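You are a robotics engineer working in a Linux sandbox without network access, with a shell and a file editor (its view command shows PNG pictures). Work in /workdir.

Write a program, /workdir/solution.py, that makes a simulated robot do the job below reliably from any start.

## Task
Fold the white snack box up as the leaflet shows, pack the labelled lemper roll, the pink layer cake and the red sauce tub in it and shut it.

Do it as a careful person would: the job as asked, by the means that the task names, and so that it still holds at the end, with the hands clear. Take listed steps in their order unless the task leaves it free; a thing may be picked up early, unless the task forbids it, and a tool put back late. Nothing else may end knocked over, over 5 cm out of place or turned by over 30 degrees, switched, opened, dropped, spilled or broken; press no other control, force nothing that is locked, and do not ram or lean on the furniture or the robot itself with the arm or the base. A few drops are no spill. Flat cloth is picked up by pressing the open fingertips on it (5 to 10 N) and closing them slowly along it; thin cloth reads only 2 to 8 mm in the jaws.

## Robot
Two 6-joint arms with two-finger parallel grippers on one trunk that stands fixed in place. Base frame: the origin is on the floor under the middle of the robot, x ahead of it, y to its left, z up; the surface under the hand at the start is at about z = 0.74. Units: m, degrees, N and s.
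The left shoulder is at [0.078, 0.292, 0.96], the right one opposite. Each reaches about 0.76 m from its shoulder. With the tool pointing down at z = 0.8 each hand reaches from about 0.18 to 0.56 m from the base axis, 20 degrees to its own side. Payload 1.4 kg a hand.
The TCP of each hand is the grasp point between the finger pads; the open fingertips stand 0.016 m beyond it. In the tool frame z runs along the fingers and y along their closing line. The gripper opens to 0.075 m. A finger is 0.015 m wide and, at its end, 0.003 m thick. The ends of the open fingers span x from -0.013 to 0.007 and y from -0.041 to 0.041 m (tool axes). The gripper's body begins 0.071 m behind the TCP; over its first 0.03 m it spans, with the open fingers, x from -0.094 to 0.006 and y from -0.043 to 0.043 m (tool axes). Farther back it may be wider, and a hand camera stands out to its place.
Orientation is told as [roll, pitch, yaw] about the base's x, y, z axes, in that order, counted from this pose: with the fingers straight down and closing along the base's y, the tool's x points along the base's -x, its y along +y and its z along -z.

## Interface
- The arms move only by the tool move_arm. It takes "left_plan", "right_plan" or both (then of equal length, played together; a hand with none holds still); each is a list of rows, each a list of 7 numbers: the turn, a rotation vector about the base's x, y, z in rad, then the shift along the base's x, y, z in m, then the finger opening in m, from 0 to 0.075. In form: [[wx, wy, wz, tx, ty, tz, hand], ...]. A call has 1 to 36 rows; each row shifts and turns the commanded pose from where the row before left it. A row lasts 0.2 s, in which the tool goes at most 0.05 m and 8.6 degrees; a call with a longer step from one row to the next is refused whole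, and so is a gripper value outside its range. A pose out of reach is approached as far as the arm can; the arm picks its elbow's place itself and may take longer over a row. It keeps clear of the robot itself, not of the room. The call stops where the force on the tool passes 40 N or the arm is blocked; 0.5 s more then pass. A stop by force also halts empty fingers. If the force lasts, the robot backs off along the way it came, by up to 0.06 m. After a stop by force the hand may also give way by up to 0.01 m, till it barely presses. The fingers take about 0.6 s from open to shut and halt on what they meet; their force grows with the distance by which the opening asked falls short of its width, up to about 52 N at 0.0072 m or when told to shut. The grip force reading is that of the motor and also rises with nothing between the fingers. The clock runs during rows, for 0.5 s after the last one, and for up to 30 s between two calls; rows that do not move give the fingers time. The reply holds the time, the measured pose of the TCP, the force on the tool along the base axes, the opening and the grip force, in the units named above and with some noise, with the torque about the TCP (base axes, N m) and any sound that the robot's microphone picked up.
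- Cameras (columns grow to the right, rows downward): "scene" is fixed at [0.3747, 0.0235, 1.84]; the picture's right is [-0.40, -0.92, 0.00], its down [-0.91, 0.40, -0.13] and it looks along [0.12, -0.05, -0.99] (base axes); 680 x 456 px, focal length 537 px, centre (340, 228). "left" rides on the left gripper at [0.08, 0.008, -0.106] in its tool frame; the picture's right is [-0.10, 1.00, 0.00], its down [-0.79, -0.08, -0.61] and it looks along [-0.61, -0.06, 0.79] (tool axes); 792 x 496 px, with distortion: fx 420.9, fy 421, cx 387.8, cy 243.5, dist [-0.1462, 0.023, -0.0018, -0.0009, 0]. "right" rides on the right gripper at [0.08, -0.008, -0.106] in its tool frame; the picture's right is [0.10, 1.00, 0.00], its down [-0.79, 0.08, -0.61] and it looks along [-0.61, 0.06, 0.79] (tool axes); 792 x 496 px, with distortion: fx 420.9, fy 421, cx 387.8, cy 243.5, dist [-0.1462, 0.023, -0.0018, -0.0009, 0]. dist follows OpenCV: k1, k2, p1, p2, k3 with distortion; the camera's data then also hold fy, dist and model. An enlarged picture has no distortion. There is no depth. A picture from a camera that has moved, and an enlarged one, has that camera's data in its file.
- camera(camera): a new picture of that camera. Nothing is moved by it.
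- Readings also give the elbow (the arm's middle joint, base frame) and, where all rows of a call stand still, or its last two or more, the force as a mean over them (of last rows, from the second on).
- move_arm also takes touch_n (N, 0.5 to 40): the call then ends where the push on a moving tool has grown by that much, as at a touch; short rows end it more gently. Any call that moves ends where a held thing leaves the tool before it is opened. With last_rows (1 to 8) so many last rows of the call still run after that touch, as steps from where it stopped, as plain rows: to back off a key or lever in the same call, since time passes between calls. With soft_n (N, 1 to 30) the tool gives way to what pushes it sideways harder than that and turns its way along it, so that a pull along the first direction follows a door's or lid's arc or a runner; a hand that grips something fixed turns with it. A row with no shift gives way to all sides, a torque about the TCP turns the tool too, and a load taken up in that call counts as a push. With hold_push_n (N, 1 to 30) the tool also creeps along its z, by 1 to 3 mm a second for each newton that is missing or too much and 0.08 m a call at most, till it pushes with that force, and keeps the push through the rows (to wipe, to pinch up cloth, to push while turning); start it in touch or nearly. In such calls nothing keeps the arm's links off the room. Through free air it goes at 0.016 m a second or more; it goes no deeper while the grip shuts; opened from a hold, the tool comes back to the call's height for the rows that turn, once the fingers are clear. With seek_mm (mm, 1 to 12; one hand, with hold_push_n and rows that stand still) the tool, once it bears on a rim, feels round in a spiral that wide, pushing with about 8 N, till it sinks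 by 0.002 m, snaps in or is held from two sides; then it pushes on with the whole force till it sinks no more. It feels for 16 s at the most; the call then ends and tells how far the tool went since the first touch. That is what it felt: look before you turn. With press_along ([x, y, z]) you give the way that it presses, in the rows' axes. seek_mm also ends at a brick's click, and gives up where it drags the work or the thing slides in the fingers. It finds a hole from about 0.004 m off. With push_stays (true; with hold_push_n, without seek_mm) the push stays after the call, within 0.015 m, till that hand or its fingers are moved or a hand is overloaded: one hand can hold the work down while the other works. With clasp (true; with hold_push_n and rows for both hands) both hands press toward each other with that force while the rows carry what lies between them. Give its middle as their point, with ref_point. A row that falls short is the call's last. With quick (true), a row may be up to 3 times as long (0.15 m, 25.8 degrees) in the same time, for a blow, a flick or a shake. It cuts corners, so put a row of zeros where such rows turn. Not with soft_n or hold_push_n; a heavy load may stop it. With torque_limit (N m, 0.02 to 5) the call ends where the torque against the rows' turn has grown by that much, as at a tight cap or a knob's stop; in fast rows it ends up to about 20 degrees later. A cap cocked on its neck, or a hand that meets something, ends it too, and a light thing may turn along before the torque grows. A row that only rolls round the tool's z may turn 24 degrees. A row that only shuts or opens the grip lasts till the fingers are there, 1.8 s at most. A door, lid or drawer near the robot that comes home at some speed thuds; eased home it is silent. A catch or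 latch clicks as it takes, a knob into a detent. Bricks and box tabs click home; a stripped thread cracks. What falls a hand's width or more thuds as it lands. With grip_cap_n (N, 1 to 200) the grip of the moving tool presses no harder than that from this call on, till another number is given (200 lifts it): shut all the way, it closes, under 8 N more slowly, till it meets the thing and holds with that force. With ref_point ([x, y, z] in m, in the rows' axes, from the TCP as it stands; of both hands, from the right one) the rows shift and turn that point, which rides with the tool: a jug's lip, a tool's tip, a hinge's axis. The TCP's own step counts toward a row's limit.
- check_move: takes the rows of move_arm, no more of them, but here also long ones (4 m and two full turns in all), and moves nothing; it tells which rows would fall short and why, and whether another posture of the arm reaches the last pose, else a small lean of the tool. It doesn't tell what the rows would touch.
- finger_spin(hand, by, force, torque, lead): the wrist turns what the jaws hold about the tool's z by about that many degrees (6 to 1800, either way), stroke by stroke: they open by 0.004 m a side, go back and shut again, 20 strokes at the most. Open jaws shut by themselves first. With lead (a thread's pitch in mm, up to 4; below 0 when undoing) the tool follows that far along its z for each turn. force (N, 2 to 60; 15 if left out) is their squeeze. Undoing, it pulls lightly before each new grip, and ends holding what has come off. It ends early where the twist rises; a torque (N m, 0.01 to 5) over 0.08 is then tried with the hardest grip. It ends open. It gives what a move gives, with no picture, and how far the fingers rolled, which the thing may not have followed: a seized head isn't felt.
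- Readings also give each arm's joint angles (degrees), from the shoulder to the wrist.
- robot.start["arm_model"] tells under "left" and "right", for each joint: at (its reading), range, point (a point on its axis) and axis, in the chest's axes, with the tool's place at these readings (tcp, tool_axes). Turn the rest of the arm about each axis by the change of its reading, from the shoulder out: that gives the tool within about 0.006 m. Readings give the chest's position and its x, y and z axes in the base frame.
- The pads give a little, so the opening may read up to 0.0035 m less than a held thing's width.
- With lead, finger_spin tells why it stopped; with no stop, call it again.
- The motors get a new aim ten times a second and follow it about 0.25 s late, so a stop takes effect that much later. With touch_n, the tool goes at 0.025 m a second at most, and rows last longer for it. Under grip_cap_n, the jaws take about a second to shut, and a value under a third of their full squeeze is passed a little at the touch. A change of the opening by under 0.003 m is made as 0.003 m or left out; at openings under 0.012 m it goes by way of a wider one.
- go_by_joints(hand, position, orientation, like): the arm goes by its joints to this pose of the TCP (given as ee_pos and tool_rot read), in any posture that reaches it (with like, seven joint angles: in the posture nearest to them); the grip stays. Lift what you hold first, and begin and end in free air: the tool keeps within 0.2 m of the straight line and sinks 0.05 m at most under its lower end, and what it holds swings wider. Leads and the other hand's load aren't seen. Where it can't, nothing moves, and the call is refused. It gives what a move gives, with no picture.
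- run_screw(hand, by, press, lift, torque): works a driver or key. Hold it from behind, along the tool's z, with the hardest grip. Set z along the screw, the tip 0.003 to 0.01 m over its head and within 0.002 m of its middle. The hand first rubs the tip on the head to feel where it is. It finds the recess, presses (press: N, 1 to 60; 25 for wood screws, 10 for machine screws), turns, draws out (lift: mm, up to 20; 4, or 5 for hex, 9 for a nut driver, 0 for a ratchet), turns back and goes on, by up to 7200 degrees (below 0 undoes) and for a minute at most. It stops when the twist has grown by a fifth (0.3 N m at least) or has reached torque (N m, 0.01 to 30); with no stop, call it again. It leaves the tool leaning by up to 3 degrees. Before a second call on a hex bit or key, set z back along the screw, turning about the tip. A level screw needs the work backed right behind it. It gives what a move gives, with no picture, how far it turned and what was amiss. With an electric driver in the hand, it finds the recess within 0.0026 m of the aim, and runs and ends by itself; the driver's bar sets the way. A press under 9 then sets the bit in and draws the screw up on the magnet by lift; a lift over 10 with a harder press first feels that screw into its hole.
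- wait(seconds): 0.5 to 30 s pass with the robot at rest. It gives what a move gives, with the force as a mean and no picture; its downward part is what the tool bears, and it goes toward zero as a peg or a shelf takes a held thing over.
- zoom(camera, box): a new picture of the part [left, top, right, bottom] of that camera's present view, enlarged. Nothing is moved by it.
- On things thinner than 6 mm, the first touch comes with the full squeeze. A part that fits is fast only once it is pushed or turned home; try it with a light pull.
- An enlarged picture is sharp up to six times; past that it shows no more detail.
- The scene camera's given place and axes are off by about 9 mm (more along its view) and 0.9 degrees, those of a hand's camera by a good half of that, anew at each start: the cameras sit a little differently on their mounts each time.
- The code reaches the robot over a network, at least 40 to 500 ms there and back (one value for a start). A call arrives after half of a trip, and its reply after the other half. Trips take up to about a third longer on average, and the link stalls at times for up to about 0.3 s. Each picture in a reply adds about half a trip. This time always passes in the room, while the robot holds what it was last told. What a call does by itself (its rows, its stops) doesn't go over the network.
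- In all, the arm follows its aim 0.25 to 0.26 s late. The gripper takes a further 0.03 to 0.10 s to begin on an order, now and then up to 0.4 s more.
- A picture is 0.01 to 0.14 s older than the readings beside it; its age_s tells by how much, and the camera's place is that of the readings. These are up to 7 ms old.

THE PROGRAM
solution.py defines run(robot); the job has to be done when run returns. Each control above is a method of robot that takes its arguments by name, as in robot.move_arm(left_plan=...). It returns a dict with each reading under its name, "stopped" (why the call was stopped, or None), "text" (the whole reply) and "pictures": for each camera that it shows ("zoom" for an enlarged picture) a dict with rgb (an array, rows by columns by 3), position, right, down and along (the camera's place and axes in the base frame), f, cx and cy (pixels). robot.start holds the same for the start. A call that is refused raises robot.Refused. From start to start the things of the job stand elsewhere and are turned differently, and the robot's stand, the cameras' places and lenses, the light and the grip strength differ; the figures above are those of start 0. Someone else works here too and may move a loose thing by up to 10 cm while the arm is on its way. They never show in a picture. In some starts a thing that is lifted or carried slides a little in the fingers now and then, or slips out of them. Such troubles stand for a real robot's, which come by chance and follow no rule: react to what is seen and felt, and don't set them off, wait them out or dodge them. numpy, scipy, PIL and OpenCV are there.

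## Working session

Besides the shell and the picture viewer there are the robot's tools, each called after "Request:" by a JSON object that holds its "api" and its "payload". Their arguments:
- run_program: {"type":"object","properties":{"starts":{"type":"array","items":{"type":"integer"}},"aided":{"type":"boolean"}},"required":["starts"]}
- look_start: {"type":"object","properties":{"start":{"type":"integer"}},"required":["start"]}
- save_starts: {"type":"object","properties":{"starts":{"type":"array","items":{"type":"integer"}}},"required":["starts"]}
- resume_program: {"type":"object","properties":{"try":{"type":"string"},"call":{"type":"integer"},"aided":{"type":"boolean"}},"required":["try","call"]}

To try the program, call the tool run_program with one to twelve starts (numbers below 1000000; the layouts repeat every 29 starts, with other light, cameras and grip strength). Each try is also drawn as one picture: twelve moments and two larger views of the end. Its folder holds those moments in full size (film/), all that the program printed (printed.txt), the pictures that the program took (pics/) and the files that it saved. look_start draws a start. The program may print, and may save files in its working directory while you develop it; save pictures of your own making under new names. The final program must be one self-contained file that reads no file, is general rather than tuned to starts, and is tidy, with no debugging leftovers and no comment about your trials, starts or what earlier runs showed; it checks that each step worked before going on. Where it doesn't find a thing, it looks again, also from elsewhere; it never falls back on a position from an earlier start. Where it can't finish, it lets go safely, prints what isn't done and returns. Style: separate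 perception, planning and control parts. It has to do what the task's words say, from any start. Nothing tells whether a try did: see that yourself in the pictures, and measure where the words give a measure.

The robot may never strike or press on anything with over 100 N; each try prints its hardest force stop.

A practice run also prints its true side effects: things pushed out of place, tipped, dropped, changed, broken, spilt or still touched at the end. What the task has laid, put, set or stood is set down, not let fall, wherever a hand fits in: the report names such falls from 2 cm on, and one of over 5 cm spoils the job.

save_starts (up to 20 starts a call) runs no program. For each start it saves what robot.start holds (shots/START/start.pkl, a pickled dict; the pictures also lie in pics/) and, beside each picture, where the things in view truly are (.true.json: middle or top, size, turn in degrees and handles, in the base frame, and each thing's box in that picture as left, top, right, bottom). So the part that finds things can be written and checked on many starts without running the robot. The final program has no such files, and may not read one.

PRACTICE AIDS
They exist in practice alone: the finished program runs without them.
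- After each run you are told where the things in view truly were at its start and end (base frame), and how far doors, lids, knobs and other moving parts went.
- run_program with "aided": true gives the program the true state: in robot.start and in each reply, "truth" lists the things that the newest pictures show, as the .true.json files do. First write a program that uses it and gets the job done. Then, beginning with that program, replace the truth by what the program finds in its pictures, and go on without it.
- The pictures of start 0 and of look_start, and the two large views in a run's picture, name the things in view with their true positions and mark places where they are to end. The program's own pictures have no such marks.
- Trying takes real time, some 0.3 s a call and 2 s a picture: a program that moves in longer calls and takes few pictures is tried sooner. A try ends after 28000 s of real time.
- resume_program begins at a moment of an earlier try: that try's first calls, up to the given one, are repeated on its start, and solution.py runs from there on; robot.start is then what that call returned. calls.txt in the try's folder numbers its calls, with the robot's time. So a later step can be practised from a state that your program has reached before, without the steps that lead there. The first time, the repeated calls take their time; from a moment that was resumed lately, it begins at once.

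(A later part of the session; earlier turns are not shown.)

Request:
{"api": "resume_program", "payload": {"try": "runs/094_start69", "call": 308, "aided": true}}

```text
start 69: the program ran to its end; ended at 698 s after 19 calls; force stops 0; side effects: sb box lid is still touched; sb box left dust is still touched; sb box right side is still touched; sb box right inner is still touched; picture: runs/095_start69/film.png
truly, at the start (base frame, m): white snack box middle [0.472, -0.197, 0.741], turned -94.0 degrees; labelled lemper roll middle [0.706, 0.162, 0.757], turned 50.0 degrees; white snack box inside top [0.476, -0.197, 0.743], turned -94.0 degrees; pink layer cake middle [0.44, 0.25, 0.751], turned 176.0 degrees; red sauce tub middle [0.369, -0.499, 0.753], turned -14.0 degrees; white snack box right front ear middle [0.371, -0.312, 0.741], turned to -0.0 degrees (shut 90.0, open 0.0); white snack box right outer wall middle [0.462, -0.327, 0.741], turned to 0.0 degrees (shut 90.0, open 0.0); white snack box right wall top middle [0.46, -0.363, 0.741], turned to 0.0 degrees (shut 90.0, open 0.0); white snack box right inner wall middle [0.457, -0.398, 0.741], turned to 0.0 degrees (shut 90.0, open 0.0); white snack box front wall middle [0.379, -0.19, 0.741], turned to 0.0 degrees (shut 90.0, open 0.0); white snack box right back ear middle [0.555, -0.326, 0.741], turned to 0.0 degrees (shut 90.0, open 0.0); white snack box back wall middle [0.566, -0.204, 0.741], turned to -0.0 degrees (shut 90.0, open 0.0); white snack box left front ear middle [0.389, -0.068, 0.741], turned to -0.0 degrees (shut 90.0, open 0.0); white snack box left inner wall middle [0.487, 0.005, 0.741], turned to 0.0 degrees (shut 90.0, open 0.0); white snack box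 left wall top middle [0.485, -0.03, 0.741], turned to 0.0 degrees (shut 90.0, open 0.0); white snack box right lid wing middle [0.651, -0.322, 0.741], turned to 0.0 degrees (shut 90.0, open 0.0)
truly, at the end (base frame, m): white snack box middle [0.447, 0.008, 0.741], turned -87.0 degrees; labelled lemper roll middle [0.444, 0.059, 0.76], turned 95.0 degrees; white snack box inside top [0.451, 0.008, 0.743], turned -87.0 degrees; pink layer cake middle [0.448, 0.011, 0.754], turned -80.0 degrees; red sauce tub middle [0.446, -0.04, 0.756], turned 33.0 degrees; white snack box left lid wing middle [0.506, 0.073, 0.867], turned to 172.0 degrees (shut 90.0, open 0.0); white snack box right front ear middle [0.417, -0.089, 0.773], turned to 89.6 degrees (shut 90.0, open 0.0); white snack box right wall top middle [0.451, -0.087, 0.807], turned to 87.7 degrees (shut 90.0, open 0.0); white snack box right inner wall middle [0.451, -0.084, 0.775], turned to 92.7 degrees (shut 90.0, open 0.0); white snack box right outer wall middle [0.451, -0.091, 0.774], turned to 89.7 degrees (shut 90.0, open 0.0); white snack box right back ear middle [0.486, -0.086, 0.773], turned to 89.6 degrees (shut 90.0, open 0.0); white snack box lid middle [0.512, 0.01, 0.866], turned to -0.1 degrees (shut 90.0, open 0.0); white snack box left wall top middle [0.443, 0.103, 0.807], turned to 89.0 degrees (shut 90.0, open 0.0); white snack box right lid wing middle [0.492, -0.077, 0.868], turned to 90.8 degrees (shut 90.0, open 0.0); white snack box tuck flap middle [0.488, 0.009, 0.94], turned to 63.4 degrees (shut 90.0, open 0.0); white snack box left back ear middle [0.477, 0.104, 0.773], turned to 89.5 degrees (shut 90.0, open 0.0)
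truly, parts that move: white snack box right front ear turns from 90 (shut) to 0 (open) degrees: -0 at the start, -0 to 90.6 on the way, 89.6 at the end; white snack box right outer wall turns from 90 (shut) to 0 (open) degrees: 0 at the start, 0 to 90.4 on the way, 89.7 at the end; white snack box right wall top turns from 90 (shut) to 0 (open) degrees: 0 at the start, -0.1 to 89.9 on the way, 87.7 at the end; white snack box right inner wall turns from 90 (shut) to 0 (open) degrees: 0 at the start, 0 to 118.6 on the way, 92.7 at the end; white snack box front wall turns from 90 (shut) to 0 (open) degrees: 0 at the start, -3.5 to 117.1 on the way, 89.5 at the end; white snack box right back ear turns from 90 (shut) to 0 (open) degrees: 0 at the start, -1.2 to 115.7 on the way, 89.6 at the end; white snack box back wall turns from 90 (shut) to 0 (open) degrees: -0 at the start, -0 to 138.8 on the way, 90.1 at the end; white snack box left front ear turns from 90 (shut) to 0 (open) degrees: -0 at the start, -0.1 to 91.2 on the way, 89.5 at the end
[1s 0.66 w222]#313 looked l(-95,-64,102)F(0,2,-2)o20 r(91,-12,51)F(1,-1,-9)o9 box d(-8,13,1) | r+=87.7 i+=92.7 r-=89.0
#316 (0, 2) aim[-129.   74.  116.] l(-128,67,114)F(0,0,-0)o64 r(92,-13,51)F(2,2,-10)o9 box d(-8,13,1) | 
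#317 (10, 4) aim[-130.   64.  116.] l(-127,53,114)F(1,-1,0)o64 r(93,-13,51)F(2,4,-9)o9 box d(-8,12,1) | w-=9.2
#318 (20, 5) aim[-128.   54.  116.] l(-126,43,113)F(2,-2,0)o63 r(94,-13,50)F(1,5,-9)o9 box d(-8,12,2) | w-=14.1
#319 (20, 6) aim[-128.   54.  116.] l(-126,39,113)F(2,-3,0)o63 r(95,-13,50)F(1,6,-9)o9 box d(-8,12,2) tilt1 | w-=17.1
#320 (30, 6) aim[-126.   47.  116.] l(-123,34,114)F(3,-2,0)o63 r(95,-13,50)F(-0,5,-9)o9 box d(-8,11,2) tilt1 | w-=25.7
#321 (30, 7) aim[-126.   47.  116.] l(-121,30,113)F(2,-2,0)o63 r(96,-14,50)F(-0,6,-9)o9 box d(-8,11,2) tilt1 | w-=32.3
#322 (45, 6) aim[-121.   38.  116.] l(-117,26,114)F(4,-1,0)o63 r(94,-13,51)F(-2,4,-10)o9 box d(-8,11,2) tilt1 | o+=90.2 w-=40.2
#323 (60, 5.5) aim[-114.   30.  117.] l(-109,22,117)F(4,-1,0)o64 r(92,-14,51)F(-3,3,-10)o9 box d(-8,11,2) tilt1 | w-=56.6
#324 (90, 5) aim[-93.  21. 117.] l(-89,20,120)F(4,0,-0)o64 r(90,-13,52)F(-3,-0,-10)o9 box d(-8,11,2) | lid=1.7 w-=89.9
#325 (115, 4.8) aim[-74.  23. 117.] l(-71,26,121)F(3,1,-0)o60 r(88,-12,52)F(-3,-2,-10)o9 box d(-8,11,2) | lid=-2.1 w-=121.1
#326 (138, 4.8) aim[-59.  32. 117.] l(-59,43,121)F(2,1,-0)o42 r(88,-13,52)F(-3,-4,-10)o9 box d(-8,11,2) | lid=-4.5 w-=145.5
#327 sq l(-54,60,117)F(2,1,-2)o6 r(91,-13,51)F(1,-1,-9)o9 box d(-8,12,2) | lid=-0.2 w-=172.0
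```

```bash
cd /workdir; grep -H "astride" runs/09[34]_*/log.txt runs/07[5-9]_*/log.txt runs/08*/log.txt 2>/dev/null | sed 's/runs\///; s/\/log.txt:/ /' | sed -E 's/ r\([^)]*\)F\([^)]*\)o[0-9]+//' | cut -c1-130; grep -H "flap pushed\|measured flap" runs/09[34]_*/log.txt | sed 's/runs\///; s/\/log.txt:/ /' | sed -E 's/ l\([^)]*\)F\([^)]*\)o[0-9]+//; s/ box d\([^)]*\)//; s/\[[^]]*\]//g' | cut -c1-110
```

```text
093_start107 #312 astride l(-29,31,147)F(-1,-0,-3)o38 box d(1,0,-0) | lid=6.4 flap=134.5
093_start110 #328 astride l(-30,35,150)F(-0,-0,-3)o37 box d(-1,-6,0) | lid=6.4 flap=133.2
093_start182 #307 astride l(-34,35,152)F(2,1,-4)o36 box d(-3,3,1) | lid=5.4 flap=132.2
093_start64 #278 astride l(-30,35,151)F(0,0,-4)o37 box d(17,13,-2) | lid=5.6 flap=131.8
093_start65 #321 astride l(-29,36,149)F(-0,-0,-3)o36 box d(-1,12,-0) | lid=5.2 flap=134.5
093_start67 #343 astride l(-29,36,150)F(-0,0,-3)o36 box d(6,-8,-1) | lid=5.5 flap=135.3
093_start90 #343 astride l(-29,37,151)F(-0,-0,-3)o35 box d(-8,13,0) | lid=5.0 flap=133.4
093_start91 #309 astride l(-29,32,150)F(0,0,-3)o37 box d(-9,-8,1) | lid=6.5 flap=132.0
094_start68 #328 astride l(-29,35,153)F(0,0,-4)o37 box d(-13,-8,3) | lid=5.8 flap=131.9
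094_start69 #330 astride l(-38,41,146)F(1,-1,-3)o42 box d(-8,16,1) | lid=0.6 flap=46.4
094_start71 #312 astride l(-26,33,156)F(0,1,-4)o39 box d(-13,1,2) | lid=7.9 flap=127.9
094_start72 #283 astride l(-30,36,152)F(0,-0,-4)o36 box d(-9,3,2) | lid=4.6 flap=133.7
094_start73 #320 astride l(-37,48,144)F(0,-2,-1)o42 box d(-12,10,-0) | lid=0.6 flap=44.5
094_start75 #346 astride l(-16,32,176)F(1,1,-9)o40 box d(7,2,-1) | lid=4.3 flap=101.6
094_start75 #350 astride l(-38,37,138)F(0,-2,-1)o46 box d(7,1,-1) | lid=-1.0 flap=55.3
094_start76 #317 astride l(-27,34,148)F(-1,-0,-2)o37 box d(1,6,-0) | lid=5.4 flap=135.3
094_start92 #315 astride l(-30,33,151)F(0,0,-4)o37 box d(-0,-1,1) | lid=6.0 flap=131.4
075_start31 #301 astride l(-28,31,150)F(0,0,-3)o37 box d(0,9,-0) | lid=5.5 flap=132.0
075_start31 #324 astride l(-37,-33,101)F(-0,-0,0)o38 box d(-1,10,1) | 
075_start31 #328 astride l(-39,-34,99)F(-1,-0,1)o36 box d(-1,10,1) | 
075_start31 #332 astride l(-37,-34,100)F(-1,-0,1)o37 box d(-1,10,1) | 
075_start31 #348 astride l(-37,-30,104)F(-1,-0,1)o37 box d(-14,13,1) | 
075_start31 #352 astride l(-37,-28,106)F(-0,-0,1)o37 box d(-14,13,1) | 
075_start31 #356 astride l(-37,-30,104)F(-1,-0,1)o38 box d(-13,13,1) | 
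075_start33 #299 astride l(-27,34,153)F(0,1,-4)o37 box d(-11,-7,1) | lid=6.2 flap=131.3
075_start33 #325 astride l(-38,-40,91)F(-1,-0,1)o36 box d(-11,-7,1) | r+=88.5
075_start33 #329 astride l(-39,-36,95)F(-0,-0,1)o37 box d(-11,-7,1) | 
075_start33 #333 astride l(-39,-36,94)F(-1,-1,1)o37 box d(-11,-7,1) | r+=89.4 i+=91.0
075_start33 #349 astride l(-38,-36,95)F(-1,-0,1)o37 box d(-12,-7,1) | 
075_start33 #353 astride l(-36,-36,96)F(-1,-0,1)o37 box d(-12,-8,1) | 
075_start33 #357 astride l(-38,-35,95)F(-1,-1,2)o37 box d(-12,-8,1) | 
075_start36 #306 astride l(-32,36,149)F(1,0,-3)o37 box d(-2,10,-1) | lid=5.5 flap=134.0
075_start36 #329 astride l(-40,-37,93)F(-1,-1,2)o38 box d(-2,11,0) | 
075_start36 #333 astride l(-39,-36,94)F(-1,-1,2)o38 box d(-2,11,0) | 
075_start36 #337 astride l(-40,-35,96)F(-0,-1,1)o38 box d(-2,11,0) | r+=91.8
075_start36 #353 astride l(-38,-32,97)F(-1,-1,2)o38 box d(-2,11,0) | 
075_start36 #357 astride l(-38,-34,96)F(-1,-1,2)o38 box d(-2,10,0) | 
075_start36 #361 astride l(-38,-34,96)F(-1,-1,2)o38 box d(-2,10,0) | 
076_start40 #325 astride l(-29,31,151)F(0,1,-4)o37 box d(-8,12,-1) | lid=5.9 flap=132.0
076_start41 #304 astride l(-31,34,154)F(1,1,-5)o37 box d(3,4,-1) | lid=6.1 flap=128.9
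076_start43 #300 astride l(-28,38,152)F(-0,-0,-3)o37 box d(-7,6,1) | lid=4.9 flap=133.2
076_start46 #293 astride l(-28,33,146)F(-1,-0,-2)o37 box d(7,4,-2) | lid=5.7 flap=135.3
076_start47 #314 astride l(-28,37,150)F(-1,-0,-3)o36 box d(-0,7,0) | lid=5.7 flap=134.2
076_start48 #299 astride l(-30,36,147)F(-0,-0,-2)o36 box d(1,4,1) | lid=4.2 flap=137.2
076_start50 #311 astride l(-33,31,147)F(1,-0,-4)o37 box d(-1,9,-0) | lid=6.8 flap=133.6
077_start32 #365 astride l(-29,38,149)F(-0,-0,-3)o35 box d(-9,13,0) | lid=4.6 flap=136.6
077_start37 #326 astride l(-32,36,148)F(0,-0,-3)o36 box d(-4,4,0) | lid=5.4 flap=135.5
077_start51 #297 astride l(-26,33,151)F(-1,0,-3)o38 box d(16,-5,-4) | lid=5.6 flap=131.6
077_start54 #304 astride l(-29,31,152)F(0,0,-4)o37 box d(7,-9,-1) | lid=2.8 flap=132.9
077_start55 #310 astride l(-29,33,148)F(-0,0,-3)o38 box d(8,4,-2) | lid=6.0 flap=133.5
077_start57 #277 astride l(-29,32,151)F(0,0,-4)o36 box d(4,-1,-1) | lid=6.3 flap=132.9
082_start58 #285 astride l(-30,34,152)F(0,-0,-4)o36 box d(6,-7,-1) | lid=5.5 flap=133.2
082_start59 #304 astride l(-27,35,154)F(0,0,-4)o35 box d(8,-10,-1) | lid=5.5 flap=132.5
082_start60 #282 astride l(-30,32,151)F(0,0,-4)o38 box d(-0,10,-0) | lid=6.5 flap=130.9
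082_start61 #343 astride l(-29,36,153)F(0,0,-4)o36 box d(-8,12,1) | lid=5.2 flap=131.7
082_start62 #327 astride l(-26,35,153)F(-0,0,-3)o36 box d(-9,-9,1) | lid=5.0 flap=132.5
082_start78 #309 astride l(-29,36,152)F(0,0,-4)o35 box d(2,2,0) | lid=4.9 flap=133.6
082_start81 #337 astride l(-30,33,148)F(-0,0,-3)o37 box d(-1,-7,1) | back=90.3 lid=6.0 flap=134.3
082_start85 #301 astride l(-30,33,152)F(1,1,-4)o37 box d(-8,-2,2) | lid=5.7 flap=130.9
093_start107 #289 flap pushed r(58,0,134)F(-1,3,-3)o30 | 
093_start107 #291 measured flap 63.5 true flap=61.4 r(90,-29,216)F(1,-1,0)o30 | back=89.6 flap=61.4
093_start110 #305 flap pushed r(55,3,136)F(1,1,-1)o30 | r-=89.3
093_start110 #307 measured flap 63.4 true flap=59.5 r(89,-27,218)F(0,-1,0)o30 | back=89.6 flap=59.5
093_start182 #284 flap pushed r(55,2,131)F(3,-3,1)o30 | 
093_start182 #286 measured flap 63.5 true flap=62.1 r(89,-29,216)F(2,-3,1)o30 | back=89.5 flap=62.1
093_start64 #255 flap pushed r(48,11,172)F(-1,3,-6)o30 | lid=5.8 flap=115.3
093_start64 #257 measured flap 73.4 true flap=62.7 r(89,-27,216)F(2,-3,1)o30 | back=89.8 lid=1.0 flap=62.7
093_start65 #297 flap pushed r(56,1,136)F(-1,3,-2)o30 | 
093_start65 #299 measured flap 64.9 true flap=61.3 r(88,-25,218)F(3,-3,1)o30 | back=89.6 flap=61.3
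093_start67 #320 flap pushed r(55,3,138)F(1,1,-2)o30 | lid=-1.3
093_start67 #322 measured flap 63.7 true flap=61.7 r(90,-27,217)F(1,-2,0)o30 | back=89.5 flap=61.7
093_start90 #319 flap pushed r(58,3,139)F(-1,3,-3)o30 | lid=-1.3
093_start90 #321 measured flap 63.6 true flap=61.5 r(91,-25,218)F(3,-5,2)o30 | back=89.4 flap=61.5
093_start91 #286 flap pushed r(54,2,136)F(2,-2,-0)o30 | 
093_start91 #288 measured flap 62.6 true flap=60.1 r(88,-29,216)F(3,-4,1)o30 | back=89.7 flap=60.1
094_start68 #305 flap pushed r(47,9,165)F(-0,3,-5)o30 | lid=5.1 flap=119.2
094_start68 #307 measured flap 66.6 true flap=63.7 r(89,-28,217)F(1,-2,0)o30 | flap=63.7
094_start69 #299 flap pushed r(49,14,171)F(-1,4,-6)o31 | lid=6.5 flap=117.9
094_start69 #301 measured flap 79.5 true flap=64.0 r(91,-27,218)F(-2,2,-1)o30 | back=89.7 lid=1.1 flap=64.0
094_start71 #289 flap pushed r(48,9,172)F(-3,6,-7)o31 | lid=6.9 flap=114.5
094_start71 #291 measured flap 79.4 true flap=62.5 r(90,-30,217)F(-0,0,-0)o30 | back=90.0 lid=0.9 flap=62.5
094_start72 #260 flap pushed r(45,9,169)F(-1,3,-6)o31 | lid=7.6 flap=115.7
094_start72 #262 measured flap 74.3 true flap=63.0 r(89,-30,216)F(0,-1,0)o30 | back=90.0 lid=0.9 flap=63.0
094_start73 #294 flap pushed r(57,4,137)F(-1,2,-2)o30 | lid=-1.1
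094_start73 #296 measured flap 62.2 true flap=59.7 r(89,-27,217)F(0,-0,0)o30 | back=89.7 flap=59.7
094_start75 #315 flap pushed r(58,3,131)F(1,-1,-1)o30 | 
094_start75 #317 measured flap 63.6 true flap=60.0 r(90,-26,218)F(1,-1,0)o30 | back=89.4 flap=60.0
094_start76 #294 flap pushed r(47,14,171)F(0,2,-5)o30 | lid=6.7 flap=118.8
094_start76 #296 measured flap 87.2 true flap=65.9 r(90,-25,217)F(2,-3,1)o30 | back=89.7 flap=65.9
094_start92 #292 flap pushed r(55,1,136)F(0,1,-2)o30 | 
094_start92 #294 measured flap 62.6 true flap=60.7 r(89,-29,216)F(1,-2,0)o30 | back=89.6 flap=60.7
```

```bash
cd /workdir; for f in runs/09[34]_*/log.txt runs/082*/log.txt; do echo -n "$(echo $f | sed 's/runs\///; s/\/log.txt//') "; grep -E "^(\[.*\])?#[0-9]+ (lid [0-9]+|shutting)" $f | sed -E 's/#[0-9]+ //; s/ box d\([^)]*\)//; s/ [a-z]+[+-]=[0-9.?]+//g; s/ back=[0-9.]+//; s/ flap=[0-9.]+//; s/l\([-0-9]+,/(/; s/o[0-9]+ \|//' | head -5 | tr '\n' ';'; echo; done | grep lid | cut -c1-220
```

```text
093_start107 lid 54 (-17,114)F(1,-1,-4) lid=46.1;lid 62 (-25,103)F(1,0,-4) lid=55.8;lid 70 (-33,89)F(1,1,-5) lid=67.4;lid 72 (-34,87)F(1,1,-5) lid=69.8;shutting (-23,66)F(1,0,-9) lid=91.1;
093_start110 lid 54 (-16,114)F(1,-1,-3) lid=46.8;lid 62 (-24,103)F(1,-1,-4) lid=55.7;lid 70 (-31,91)F(1,1,-5) lid=65.9;lid 73 (-33,85)F(1,1,-4) lid=71.0;shutting (-20,66)F(1,-0,-8) lid=91.1;
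093_start182 lid 54 (-19,114)F(2,0,-5) lid=47.0;lid 62 (-26,103)F(2,1,-6) lid=55.8;lid 70 (-33,91)F(3,2,-7) lid=66.1;lid 73 (-36,85)F(2,2,-7) lid=71.1;shutting (-24,65)F(2,1,-10) lid=91.1;
093_start64 lid 54 (-19,116)F(1,0,-5) lid=47.3;lid 62 (-27,106)F(1,1,-6) lid=56.9;lid 70 (-33,94)F(2,2,-7) lid=66.3;lid 75 (-36,86)F(2,2,-7) lid=72.7;shutting (-21,67)F(1,0,-9) lid=91.0;
093_start65 lid 54 (-19,112)F(1,-1,-3) lid=49.6;lid 62 (-26,101)F(1,-0,-3) lid=58.5;lid 70 (-31,92)F(1,1,-5) lid=66.2;lid 73 (-34,84)F(1,1,-4) lid=72.1;shutting (-20,66)F(0,-0,-8) lid=91.1;
093_start67 lid 54 (-16,115)F(1,-1,-4) lid=45.2;lid 62 (-22,107)F(1,0,-5) lid=52.6;lid 70 (-31,91)F(1,1,-4) lid=66.4;lid 73 (-33,87)F(1,1,-5) lid=70.1;lid 75 (-33,86)F(2,2,-6) lid=71.0;
093_start90 lid 54 (-20,110)F(-0,-1,-2) lid=51.6;lid 62 (-25,100)F(0,-1,-2) lid=58.8;lid 70 (-32,89)F(1,-0,-3) lid=68.4;lid 72 (-33,86)F(1,0,-4) lid=70.6;shutting (-20,66)F(1,-0,-8) lid=91.1;
093_start91 lid 54 (-19,112)F(1,-1,-3) lid=48.1;lid 62 (-25,104)F(1,0,-5) lid=55.1;lid 70 (-33,91)F(2,1,-6) lid=65.8;lid 73 (-35,86)F(2,1,-6) lid=70.0;shutting (-21,66)F(1,-0,-9) lid=91.0;
094_start68 lid 54 (-14,118)F(2,-0,-5) lid=43.1;lid 62 (-24,106)F(2,1,-6) lid=53.7;lid 70 (-33,91)F(2,1,-6) lid=66.2;lid 73 (-35,86)F(2,2,-6) lid=70.4;shutting (-19,67)F(1,-0,-9) lid=91.0;
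094_start69 lid 54 (-6,132)F(2,1,-8) lid=19.8;lid 62 (-9,129)F(3,2,-10) lid=23.4;lid 70 (-9,128)F(5,4,-14) lid=24.2;lid 78 (-5,126)F(6,5,-16) lid=26.3;lid 86 (0,124)F(6,6,-17) lid=29.8;
094_start71 lid 54 (-16,119)F(1,0,-5) lid=45.1;lid 62 (-25,106)F(1,1,-6) lid=55.6;lid 70 (-32,90)F(1,1,-4) lid=68.3;lid 73 (-34,86)F(1,1,-5) lid=71.3;shutting (-18,67)F(1,-0,-8) lid=91.1;
094_start72 lid 54 (-17,113)F(1,-1,-4) lid=47.9;lid 62 (-24,103)F(1,-0,-4) lid=56.6;lid 70 (-32,88)F(1,0,-4) lid=69.0;lid 72 (-33,86)F(1,1,-4) lid=70.6;shutting (-18,67)F(1,-0,-9) front=89.2 lid=91.0;
094_start73 lid 54 (-8,133)F(2,1,-8) lid=20.1;lid 62 (-11,129)F(3,2,-10) lid=23.7;lid 70 (-10,128)F(4,4,-13) lid=24.8;lid 78 (-7,126)F(5,5,-16) lid=26.9;lid 86 (-2,125)F(6,6,-17) lid=29.5;
094_start75 lid 54 (-7,134)F(2,1,-8) lid=19.4;lid 62 (-9,131)F(2,2,-10) lid=23.2;lid 70 (-9,129)F(4,4,-13) lid=24.3;lid 78 (-4,128)F(4,5,-15) lid=26.6;lid 86 (-1,126)F(6,6,-17) lid=28.7;
094_start76 lid 54 (-11,118)F(0,-1,-4) lid=39.5;lid 62 (-22,106)F(1,-0,-4) lid=51.5;lid 70 (-29,95)F(1,1,-6) lid=61.1;lid 75 (-33,85)F(1,1,-5) lid=69.5;shutting (-19,66)F(0,-1,-7) lid=91.1;
094_start92 lid 54 (-18,113)F(1,-0,-4) lid=47.7;lid 62 (-26,102)F(1,-0,-4) lid=57.0;lid 70 (-32,90)F(2,1,-5) lid=66.9;lid 73 (-35,85)F(1,1,-5) lid=71.1;shutting (-22,65)F(1,0,-9) lid=91.1;
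082_start58 lid 54 (-20,111)F(0,-1,-3) lid=50.8;lid 62 (-26,101)F(1,-0,-4) lid=58.8;lid 70 (-32,91)F(1,1,-5) lid=67.8;lid 73 (-34,84)F(1,0,-4) lid=73.0;shutting (-21,67)F(1,0,-9) lid=91.1;
082_start59 lid 54 (-17,115)F(1,-1,-4) lid=47.8;lid 62 (-25,104)F(1,0,-4) lid=56.8;lid 70 (-31,93)F(1,1,-5) lid=65.6;lid 74 (-33,85)F(1,1,-5) lid=72.1;shutting (-19,67)F(1,-0,-8) lid=91.1;
082_start60 lid 54 (-17,116)F(1,-0,-5) lid=45.2;lid 62 (-25,104)F(1,1,-5) lid=55.1;lid 70 (-32,92)F(2,2,-6) lid=65.2;lid 74 (-35,85)F(2,1,-6) lid=71.3;shutting (-23,67)F(1,0,-9) lid=91.1;
082_start61 lid 54 (-20,113)F(1,-0,-4) lid=50.0;lid 62 (-27,103)F(1,1,-5) lid=57.3;lid 70 (-34,91)F(2,1,-6) lid=67.3;lid 73 (-36,84)F(1,1,-5) lid=72.5;shutting (-24,65)F(1,0,-9) lid=91.1;
082_start62 lid 54 (-12,117)F(1,-1,-4) lid=42.6;lid 62 (-21,106)F(1,-0,-4) lid=52.7;lid 70 (-29,95)F(2,1,-6) lid=62.8;lid 75 (-33,85)F(1,1,-5) lid=71.2;shutting (-19,67)F(1,-0,-8) lid=91.1;
082_start78 lid 54 (-11,118)F(1,-1,-4) lid=39.8;lid 62 (-22,106)F(1,-0,-4) lid=51.8;lid 70 (-30,93)F(1,1,-5) lid=63.7;lid 74 (-33,85)F(1,1,-5) lid=69.7;shutting (-20,67)F(1,-0,-8) lid=91.0;
082_start81 lid 54 (-17,113)F(1,-1,-4) lid=46.0;lid 62 (-25,103)F(1,0,-5) lid=54.9;lid 70 (-32,91)F(2,1,-5) lid=65.8;lid 73 (-34,86)F(2,1,-5) lid=69.9;shutting (-19,67)F(1,-0,-8) lid=91.1;
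082_start85 lid 54 (-14,116)F(1,-1,-3) lid=42.5;lid 62 (-21,106)F(1,-0,-5) lid=51.1;lid 70 (-30,93)F(2,1,-6) lid=63.1;lid 74 (-33,86)F(2,1,-6) lid=68.9;shutting (-22,66)F(1,0,-9) lid=91.1;
```

```bash
cd /workdir; grep -H -A4 "#[0-9]* edge" runs/09[34]_*/log.txt runs/082*/log.txt runs/077*/log.txt| grep -E "raised|tilt" | sed -E 's/runs\///; s/\/log.txt-/ /; s/\[[^]]*\]//g; s/ box d\([^)]*\)//; s/#[0-9]+ //' | awk '{k=$1; $1=""; a[k]=a[k] $0} END{for(k in a) print k a[k]}' | sort | sed -E 's/[lr]\(-?[0-9]+,[0-9]+,[0-9]\)F\([^)]*\)o75//g' | cut -c1-190
```

```text
077_start30 raised  r(-36,-28,166)F(-0,5,-5)o30 tilt59 | front=8.6 back=58.4 o-=2.1 tilt 20.366326980675986  r(17,-119,100)F(-0,0,-0)o50 tilt20 | front=0.8 back=20.3 pinched r(40,-38,91)F(-1
077_start32 raised l(34,-26,165)F(0,4,-5)o30  tilt59 | front=8.4 back=58.7 o+=1.6 tilt 20.023439226104585 l(-17,-119,96)F(1,-1,2)o50  tilt20 | front=0.8 back=19.8 pinched l(-39,-38,89)F(1,-1
077_start37 raised  r(-36,-23,167)F(0,4,-5)o30 tilt60 | front=8.0 back=59.7 o-=2.0 tilt 21.13426099589673  r(16,-119,101)F(0,1,-1)o50 tilt21 | front=0.8 back=20.9 pinched r(37,-36,90)F(-1,-1
077_start49 raised l(34,-24,167)F(0,4,-5)o30  tilt60 | front=8.2 back=59.6 o+=2.0 tilt 21.013607136221342 l(-16,-118,101)F(-0,0,-1)o50  tilt21 | front=0.9 back=20.7 pinched l(-39,-37,91)F(0,
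077_start51 raised  r(-34,-24,169)F(0,5,-6)o31 tilt60 | front=8.5 back=59.3 o-=2.0 tilt 20.50935033847498  r(17,-119,100)F(0,0,-0)o50 tilt21 | front=0.9 back=20.4 pinched r(40,-37,92)F(-0,-0
077_start52 raised  r(-34,-22,170)F(0,4,-6)o30 tilt61 | front=8.2 back=60.7 o-=2.0 tilt 22.024965300189418  r(16,-117,101)F(-0,0,-0)o50 tilt22 | front=1.0 back=21.7 pinched r(39,-37,92)F(-0,
077_start54 raised l(35,-26,166)F(0,4,-5)o30  tilt59 | front=8.2 back=58.9 o+=2.1 tilt 20.80098210715319 l(-17,-118,100)F(0,0,-0)o50  tilt21 | front=0.8 back=20.5 pinched l(-36,-40,89)F(0,0,
077_start55 raised l(37,-24,166)F(-0,4,-5)o29  tilt60 | front=8.2 back=59.7 o+=2.0 tilt 21.246095730044058 l(-16,-118,101)F(-0,1,-1)o50  tilt21 | front=0.8 back=21.1 pinched l(-39,-37,91)F(0
077_start56 raised l(35,-26,165)F(0,4,-5)o30  tilt59 | front=8.2 back=58.8 o+=1.6 tilt 20.51577202646894 l(-16,-118,100)F(-0,1,-0)o50 r(30,88,5)F(-0,-1,-21)o74 tilt20 | front=0.9 back=20.2 p
077_start57 raised l(35,-26,166)F(0,5,-5)o30  tilt59 | front=8.6 back=58.7 o+=2.1 tilt 20.822628595581342 l(-17,-117,100)F(0,-0,0)o50  tilt21 | front=0.8 back=20.6 pinched l(-38,-36,91)F(0,-
082_start58 raised l(34,-25,168)F(0,5,-6)o30  tilt60 | front=8.3 back=59.4 o+=2.1 tilt 20.912474867918956 l(-17,-118,99)F(0,0,-0)o50  tilt21 | front=0.9 back=20.6 pinched l(-39,-37,92)F(0,-0
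082_start59 raised  r(-37,-27,166)F(-0,5,-5)o30 tilt59 | front=8.2 back=58.7 o-=2.0 tilt 20.733037827099643  r(18,-119,103)F(1,1,-1)o50 tilt21 | front=0.9 back=20.6 pinched r(39,-37,92)F(-0,
082_start60 raised l(33,-24,167)F(0,4,-5)o30  tilt60 | front=8.1 back=59.3 o+=1.5 tilt 21.263520938553338 l(-17,-118,100)F(0,0,-0)o50  tilt21 | front=1.0 back=20.9 pinched l(-39,-37,92)F(0,-
082_start61 raised l(35,-24,167)F(0,4,-5)o29  tilt60 | front=8.3 back=60.0 o+=2.0 tilt 21.365588217431963 l(-16,-118,100)F(-0,1,-1)o50  tilt21 | front=1.0 back=21.1 pinched l(-38,-38,91)F(0,
082_start62 raised l(35,-25,167)F(-0,5,-5)o30  tilt59 | front=8.4 back=59.1 o+=2.1 o-=1.7 tilt 20.53944426757995 l(-16,-118,100)F(-0,1,-1)o50  tilt20 | front=0.9 back=20.3 pinched l(-38,-37,
082_start66 raised l(-27,89,5)F(0,-3,-21)o74 r(-34,-23,168)F(-0,4,-5)o29 tilt60 | front=7.9 back=60.1 o-=2.0 tilt 21.13621289772603 l(-28,89,5)F(0,-1,-21)o74 r(15,-119,100)F(0,1,-1)o50 tilt2
082_start78 raised l(34,-25,166)F(0,4,-5)o29  tilt60 | front=8.2 back=59.4 o+=2.1 tilt 21.69177190756055 l(-16,-118,99)F(0,-0,0)o50  tilt21 | front=1.0 back=21.3 pinched l(-39,-37,91)F(0,-0,
082_start81 raised  r(-33,-25,167)F(-0,4,-5)o29 tilt60 | front=8.3 back=59.7 o-=2.0 tilt 21.556810428744544  r(17,-117,100)F(-0,0,0)o50 tilt21 | front=0.9 back=21.1 pinched r(39,-38,92)F(-0,
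082_start82 raised  r(-36,-24,166)F(-0,4,-5)o30 tilt59 | front=7.9 back=59.1 o-=2.1 tilt 20.527186806202884  r(17,-118,100)F(-0,-0,-0)o50 tilt20 | front=0.8 back=20.2 pinched r(38,-37,91)F(-
082_start85 raised l(35,-23,167)F(0,4,-5)o29 r(28,88,4)F(-0,-2,-21)o74 tilt60 | front=8.3 back=59.8 o+=2.0 tilt 21.763095251869238 l(-17,-118,101)F(-0,0,-1)o50 r(29,89,4)F(-0,-1,-21)o74 tilt
093_start107 raised l(35,-27,165)F(0,4,-5)o29  tilt59 | front=8.3 back=58.9 o+=2.1 tilt 20.643763656440402 l(-16,-118,98)F(1,-1,0)o51  tilt21 | front=1.0 back=20.4 pinched l(-39,-40,89)F(0,-
093_start110 raised  r(-36,-24,167)F(-0,4,-5)o30 tilt59 | front=8.4 back=59.2 o-=2.1 tilt 21.149696381824022  r(14,-118,100)F(0,1,-1)o50 tilt21 | front=0.9 back=20.7 pinched r(37,-36,91)F(-0
093_start182 raised l(-28,90,5)F(0,-3,-22)o74 r(-34,-25,167)F(-0,4,-5)o31 tilt59 | front=8.2 back=59.2 o-=2.1 tilt 21.27605109603454 l(-29,90,5)F(0,-1,-22)o74 r(17,-117,99)F(-1,-1,1)o50 tilt
093_start63 raised  r(-36,-25,166)F(-0,4,-5)o31 tilt59 | front=8.1 back=59.0 o+=1.6 o-=2.0 tilt 20.79404183409459  r(15,-117,103)F(0,1,-1)o50 tilt21 | front=0.8 back=20.4 pinched r(37,-36,91
093_start64 raised l(-29,87,0)F(-0,-2,-19)o74 r(-35,-25,166)F(-0,4,-5)o30 tilt59 | front=8.1 back=58.9 o-=1.5 tilt 20.66495758705529 l(-28,88,0)F(-0,0,-19)o74 r(16,-120,99)F(0,1,-0)o50 tilt2
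093_start65 raised l(36,-26,165)F(0,4,-5)o30  tilt59 | front=7.9 back=59.1 o+=1.9 tilt 20.949051307807895 l(-15,-119,101)F(-1,1,-1)o50  tilt21 | front=0.8 back=20.8 pinched l(-37,-40,91)F(-0
093_start67 raised l(36,-24,167)F(-0,4,-5)o30  tilt60 | front=8.3 back=59.7 o+=2.0 tilt 20.95516523918696 l(-16,-118,99)F(0,0,-0)o50  tilt21 | front=1.0 back=20.6 pinched l(-39,-38,92)F(0,-0
093_start90 raised l(38,-25,167)F(-0,4,-5)o29  tilt60 | front=8.3 back=59.5 o+=1.5 tilt 21.484610085297223 l(-17,-119,99)F(-0,1,-1)o50  tilt21 | front=1.0 back=21.2 pinched l(-37,-37,91)F(0,
093_start91 raised l(34,-24,168)F(0,5,-5)o30  tilt60 | front=8.4 back=59.5 o+=2.1 tilt 21.052146042317734 l(-17,-117,101)F(-0,0,-0)o50  tilt21 | front=0.8 back=20.9 pinched l(-40,-37,92)F(0,
094_start68 raised l(33,-25,169)F(0,5,-6)o30  tilt60 | front=8.3 back=59.2 o+=2.1 tilt 20.928619056984207 l(-18,-120,103)F(-1,2,-2)o50  tilt21 | front=0.9 back=20.7 pinched l(-39,-38,94)F(-0
094_start69 raised l(31,-26,166)F(1,5,-5)o30  tilt59 | front=8.2 back=58.7 o+=1.8 tilt 20.476359152616613 l(-15,-120,99)F(-1,1,-1)o50  tilt20 | front=0.8 back=20.2 pinched l(-39,-40,91)F(0,1
094_start70 raised  r(-35,-24,167)F(-0,4,-5)o30 tilt60 | front=7.9 back=59.4 o+=1.5 o-=1.8 tilt 21.009408588722508  r(16,-120,102)F(1,1,-1)o50 tilt21 | front=1.0 back=20.6 pinched r(39,-37,9
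094_start71 raised l(34,-24,167)F(0,4,-5)o30  tilt60 | front=8.3 back=59.3 o+=1.7 tilt 21.6059428485924 l(-16,-119,99)F(-0,0,-0)o50  tilt21 | front=1.0 back=21.2 pinched l(-39,-38,92)F(0,0,1
094_start72 raised l(34,-23,167)F(0,4,-5)o30  tilt60 | front=8.1 back=59.3 o+=1.7 tilt 20.99237361956903 l(-17,-118,100)F(-0,0,-0)o50  tilt21 | front=0.9 back=20.6 pinched l(-39,-39,92)F(-0,
094_start73 raised  r(-34,-24,167)F(-0,4,-5)o30 tilt60 | front=8.1 back=59.5 o-=2.1 tilt 21.438284318173658  r(16,-118,101)F(1,1,-1)o51 tilt21 | front=0.7 back=21.1 pinched r(38,-37,93)F(0,0
094_start74 raised  r(-32,-8,161)F(-0,1,-2)o29 tilt15 | back=15.1 o+=2.0 be-=1.3 o-=2.3 tilt 15.021701084187892  r(18,-118,101)F(-0,0,-0)o50 tilt15 | pinched r(39,-39,90)F(-0,0,1)o2 tilt40 |
094_start75 raised l(37,-22,167)F(-0,4,-5)o29  tilt60 | front=8.1 back=60.0 o+=2.0 tilt 21.59356588523138 l(-15,-117,100)F(0,0,-0)o50  tilt21 | front=0.9 back=21.3 pinched l(-38,-36,89)F(1,-
094_start76 raised  r(-32,-25,166)F(-0,5,-5)o30 tilt59 | front=8.1 back=58.7 o-=1.7 tilt 20.763652497448785  r(17,-121,101)F(0,1,-1)o50 tilt21 | front=1.0 back=20.5 pinched r(38,-37,91)F(-0,
094_start92 raised  r(-33,-25,167)F(-0,5,-5)o30 tilt59 | front=8.5 back=59.0 o+=2.1 o-=2.1 tilt 20.676480553668384  r(17,-116,99)F(-1,-1,1)o50 tilt21 | front=0.9 back=20.4 pinched r(37,-36,9
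```

```bash
cd /workdir; grep -h " edge " runs/094_start{70,73,74,76}/log.txt | sed -E 's/\[[^]]*\]//g' | cut -c1-150; grep -A12 "^== 9" runs/094_start70/log.txt | cut -c1-200; grep -h "laid over" runs/09[34]_*/log.txt | sed -E 's/#[0-9]+ laid over//; s/ (front|back|[fb]e[+-]|w[+-]|lid)=[0-9.?-]+//g' | cut -c1-120 | head -14
```

```text
#137 edge l(-31,90,3)F(-0,-0,-20)o75 r(-35,-124,0)F(0,5,-2)o30 box d(5,-3,0) | 
#215 setback: the finger missed the edge of a side wall l(-102,-39,66)F(1,0,-8)o9 r(45,1,73)F(-0,0,-4)o72 box d(-8,12,2) | 
Trying again, for the finger missed the edge of a side wall.
#224 setback: the finger missed the edge of a side wall l(-91,-44,66)F(0,0,-8)o9 r(52,-8,61)F(-0,0,-2)o72 box d(5,3,-1) | 
Trying again, for the finger missed the edge of a side wall.
#242 setback: the finger missed the edge of a side wall l(-90,-14,53)F(-0,0,-10)o9 r(54,-11,61)F(-0,1,-3)o72 box d(4,0,-1) | 
Trying again, for the finger missed the edge of a side wall.
#260 setback: the finger missed the edge of a side wall l(-88,-11,55)F(-0,0,-10)o9 r(54,-9,61)F(-0,1,-2)o72 box d(5,4,-1) | 
Trying again, for the finger missed the edge of a side wall.
#278 setback: the finger missed the edge of a side wall l(-89,-12,53)F(-0,-1,-9)o9 r(56,-10,62)F(-1,1,-3)o72 box d(4,2,-1) | 
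!! roll_side_wall:2312 < <lambda>:2427 Setback('the finger missed the edge of a side wall')
END FAILED in 9 roll the second side wall in at call 282: Setback('the finger missed the edge of a side wall') | front=88.4? back=88.2? flap=0.8? fe+=
#131 edge l(-28,89,7)F(0,-1,-22)o75 r(-36,-125,0)F(0,5,-2)o30 box d(-2,11,1) | 
#133 edge l(-30,86,4)F(0,-0,-20)o75 r(-35,-126,0)F(0,5,-2)o29 box d(-4,-9,-1) | 
#122 edge l(-28,88,5)F(0,-1,-21)o75 r(-33,-124,1)F(0,5,-3)o31 box d(7,-3,-0) | 
== 9 roll the second side wall in
[59s 0.85 w165]#209 looked l(-95,-42,66)F(-1,1,-8)o9 r(88,-68,95)F(0,0,1)o20 box d(3,4,-0) | 
#211 tilted l(-108,-38,66)F(0,1,0)o9 r(256,6,24)F(-1,0,-1)o0 box d(-3,11,-0) tilt7 | 
#214 laid over l(-102,-39,66)F(1,0,-8)o9 r(45,1,73)F(-0,0,-4)o72 box d(-8,12,2) | be+=88.7 o+=82.0 r+=86.7 i+=11.6
!! roll_side_wall:2312 < <lambda>:2427
#215 setback: the finger missed the edge of a side wall l(-102,-39,66)F(1,0,-8)o9 r(45,1,73)F(-0,0,-4)o72 box d(-8,12,2) | 
Trying again, for the finger missed the edge of a side wall.
[60s 0.63 w369]#218 looked l(-92,-44,66)F(1,0,-8)o9 box d(3,4,-0) | be+=85.9 o+=44.5 r+=44.9? i+=1.2?
      est/true o+ 0/44
#220 tilted l(-100,-43,66)F(1,0,1)o9 r(256,6,22)F(-1,0,-1)o0 box d(5,3,-1) tilt6 | 
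#223 laid over l(-91,-44,66)F(0,0,-8)o9 r(52,-8,61)F(-0,0,-2)o72 box d(5,3,-1) | o+=42.4 r+=44.0
!! roll_side_wall:2312 < <lambda>:2427
#224 setback: the finger missed the edge of a side wall l(-91,-44,66)F(0,0,-8)o9 r(52,-8,61)F(-0,0,-2)o72 box d(5,3,-1) | 
 l(-54,-61,34)F(1,-0,-9)o2 r(42,2,74)F(0,0,-4)o72 box d(-3,4,0) | o+=84.9 r+=75.6 i+=19.6 o-=0.6
 l(-47,-1,70)F(0,-0,-3)o72 r(102,-37,67)F(-1,-0,-8)o9 box d(11,9,-2) | o-=80.0 r-=90.1 i-=11.5
 l(-40,1,73)F(-0,1,-4)o72 r(54,-62,36)F(-1,0,-10)o2 box d(1,-7,0) | o+=0.7 o-=85.7 r-=76.4 i-=18.3
 l(-101,-35,66)F(1,0,-8)o9 r(45,-1,70)F(0,0,-3)o72 box d(-11,-2,1) | o+=81.9 r+=89.8 i+=11.5 o-=90.3
 l(-42,1,76)F(0,1,-5)o72 r(52,-62,36)F(-1,0,-9)o2 box d(-0,6,-0) | o+=0.7 o-=85.7 r-=73.3 i-=18.3
 l(-103,-39,66)F(1,1,-9)o9 r(45,0,72)F(-0,0,-4)o72 box d(-16,13,2) | o+=80.1 r+=90.3 i+=11.5 o-=90.3
 l(-40,1,75)F(-0,1,-4)o73 r(52,-62,36)F(-1,0,-10)o3 box d(1,1,1) | o+=0.7 o-=86.1 r-=74.0 i-=19.3
 l(-101,-38,66)F(1,0,-8)o9 r(45,1,71)F(0,-0,-3)o72 box d(-11,9,2) tilt1 | o+=81.4 r+=90.9 i+=11.4
 l(-39,1,75)F(-0,1,-4)o72 r(55,-60,36)F(-1,0,-9)o2 box d(18,16,-3) | o+=0.7 o-=85.2 r-=78.4 i-=16.3
 l(-98,-40,66)F(-0,0,-7)o9 r(45,1,72)F(-0,0,-4)o72 box d(9,20,-1) | o+=82.4 r+=86.8 i+=11.8
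 l(-54,-62,37)F(1,0,-11)o2 r(40,1,75)F(0,1,-5)o72 box d(-3,11,-0) | o+=84.9 r+=74.9 i+=19.1 o-=0.7
 l(-46,0,72)F(0,1,-4)o72 r(102,-39,66)F(-0,1,-9)o9 box d(10,18,-2) | o-=81.3 r-=88.2 i-=11.5
 l(-52,-60,36)F(1,0,-9)o2 r(40,-1,73)F(1,1,-4)o72 box d(4,-6,-1) | o+=86.8 r+=73.0 i+=20.8 o-=0.7
 l(-45,1,69)F(-1,-1,-2)o72 r(100,-38,66)F(-0,1,-9)o9 box d(15,1,-3) | o+=90.3 o-=81.7 r-=91.4 i-=11.4
```

```bash
cd /workdir; for f in runs/07[5-9]*/log.txt runs/08*/log.txt runs/09[0-4]*/log.txt; do grep -m1 "setback:" $f | sed -E 's/.*setback: //; s/ [lr]\(.*//; s/ box d.*//; s/[0-9]+/N/g' | cut -c1-70 | sed "s|$| $(echo $f | cut -c6-8)|"; done | awk '{r=$NF; $NF=""; c[$0]++; l[$0]=l[$0] " " r} END{for(k in c) print c[k], k, "|", l[k]}' | sort -rn | cut -c1-170; grep -l "missed the edge\|not between the fingers\|did not click" runs/*/log.txt | tr '\n' ' '; grep -h "clicks" runs/07[5-9]*/log.txt runs/08*/log.txt runs/09*/log.txt | grep -o "clicks [0-9]" | sort | uniq -c
```

```text
7 the layer cake is not where it was  |  075 077 082 093 093 094 094
5 the lemper roll is not where it was  |  077 093 094 094 094
5 a panel has sprung back to N degrees  |  075 075 075 075 094
4 the lemper roll is not in the fingers  |  077 082 082 082
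3 the lemper roll is not to be seen in the box  |  076 076 076
3 the box is not where it was  |  077 077 077
3 stopped in row N (left hand): the held thing left the tool; the comman  |  075 082 093
2 the base did not come up  |  075 076
2 a pose was out of reach  |  093 093
2 a pose is out of reach of the right hand  |  075 077
1 the tabs of a side wall did not click home  |  077
1 the layer cake is not in the fingers  |  082
1 the layer cake cannot be moved aside  |  077
1 the finger missed the edge of a side wall  |  094
1 the box is not to be seen  |  094
runs/077_start30/log.txt runs/094_start70/log.txt      99 clicks 2
```

```bash
cd /workdir; grep -B9 -A3 -m1 "setback: the tabs" runs/077_start30/log.txt | sed -E 's/\[[^]]*\]//g' | cut -c1-170; for f in $(grep -l "did not come up" runs/07[56]*/log.txt); do echo $f; grep -B4 -m1 "setback: the base" $f | sed -E 's/\[[^]]*\]//g' | cut -c1-150; done
```

```text
#175 laid over l(-53,-11,59)F(0,0,-1)o72 r(51,-55,36)F(1,-1,-7)o2 box d(4,-5,-2) | front=88.0 back=77.0 o-=0.7
#176 tucked l(-86,38,24)F(-0,-1,2)o17 r(50,-55,35)F(1,-1,-7)o2 box d(4,-5,-2) | fe-=93.8 be-=79.0
#177 shut 25 l(-90,37,23)F(-0,-1,1)o0 r(50,-55,35)F(1,-1,-7)o2 box d(4,-5,-2) | fe-=98.8
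#180 press l(-97,-29,61)F(-1,-3,-21)o13 r(50,-54,35)F(1,-1,-7)o2 box d(4,-6,-2) | front=89.5 fe-=90.6 be-=66.4
#182 press l(-98,-31,61)F(-0,-2,-22)o13 r(50,-55,35)F(1,-1,-7)o2 box d(4,-6,-2) | fe-=80.8 be-=64.8
#184 press l(-98,-32,61)F(-0,-2,-22)o13 r(50,-55,35)F(1,-1,-7)o2 box d(4,-6,-2) | fe-=79.5 be-=63.6
#186 press l(-98,-33,61)F(-0,-2,-23)o13 r(50,-55,35)F(1,-1,-7)o2 box d(4,-6,-2) | 
#188 press l(-98,-33,61)F(-0,-2,-22)o13 r(50,-55,35)F(1,-1,-7)o2 box d(4,-6,-2) | be-=64.2
!! roll_side_wall:2259 < <lambda>:2353
#188 setback: the tabs of a side wall did not click home l(-98,-33,61)F(-0,-2,-22)o13 r(50,-55,35)F(1,-1,-7)o2 box d(4,-6,-2) | 
Trying again, for the tabs of a side wall did not click home.
#191 looked r(54,-63,35)F(1,-1,-7)o2 box d(8,-13,-2) | fe-=76.8 be-=65.9
      est/true fe- 92/77, be- 90/66
runs/075_start31/log.txt
#110 edge l(39,-124,-1)F(-0,4,-2)o30 r(30,89,5)F(-0,-0,-21)o75 box d(-9,1,0) | 
#112 raised l(35,-4,157)F(0,-0,-0)o30 r(30,89,4)F(-0,-2,-20)o75 box d(-9,1,0) | 
#115 tilt 0.17235824974670852 l(-16,-117,100)F(-0,0,-0)o50 r(31,90,4)F(-0,-0,-21)o75 box d(-9,2,-0) | 
!! tip_base:2102 < raise_walls:2115
#115 setback: the base did not come up l(-16,-117,100)F(-0,0,-0)o50 r(31,90,4)F(-0,-0,-21)o75 box d(-9,2,-0) | 
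runs/076_start43/log.txt
#94 edge l(35,-126,1)F(0,5,-3)o30 r(30,86,3)F(0,0,-20)o75 box d(-5,-10,1) | 
#96 raised l(34,-6,155)F(0,-0,-0)o30 r(28,84,4)F(0,-2,-20)o75 box d(-5,-11,1) | 
#99 tilt 0.010204112298924255 l(-15,-119,100)F(-0,1,-1)o51 r(29,86,4)F(0,0,-20)o75 box d(-5,-10,1) | 
!! tip_base:2116 < raise_walls:2129
#99 setback: the base did not come up l(-15,-119,100)F(-0,1,-1)o51 r(29,86,4)F(0,0,-20)o75 box d(-5,-10,1) | 
```

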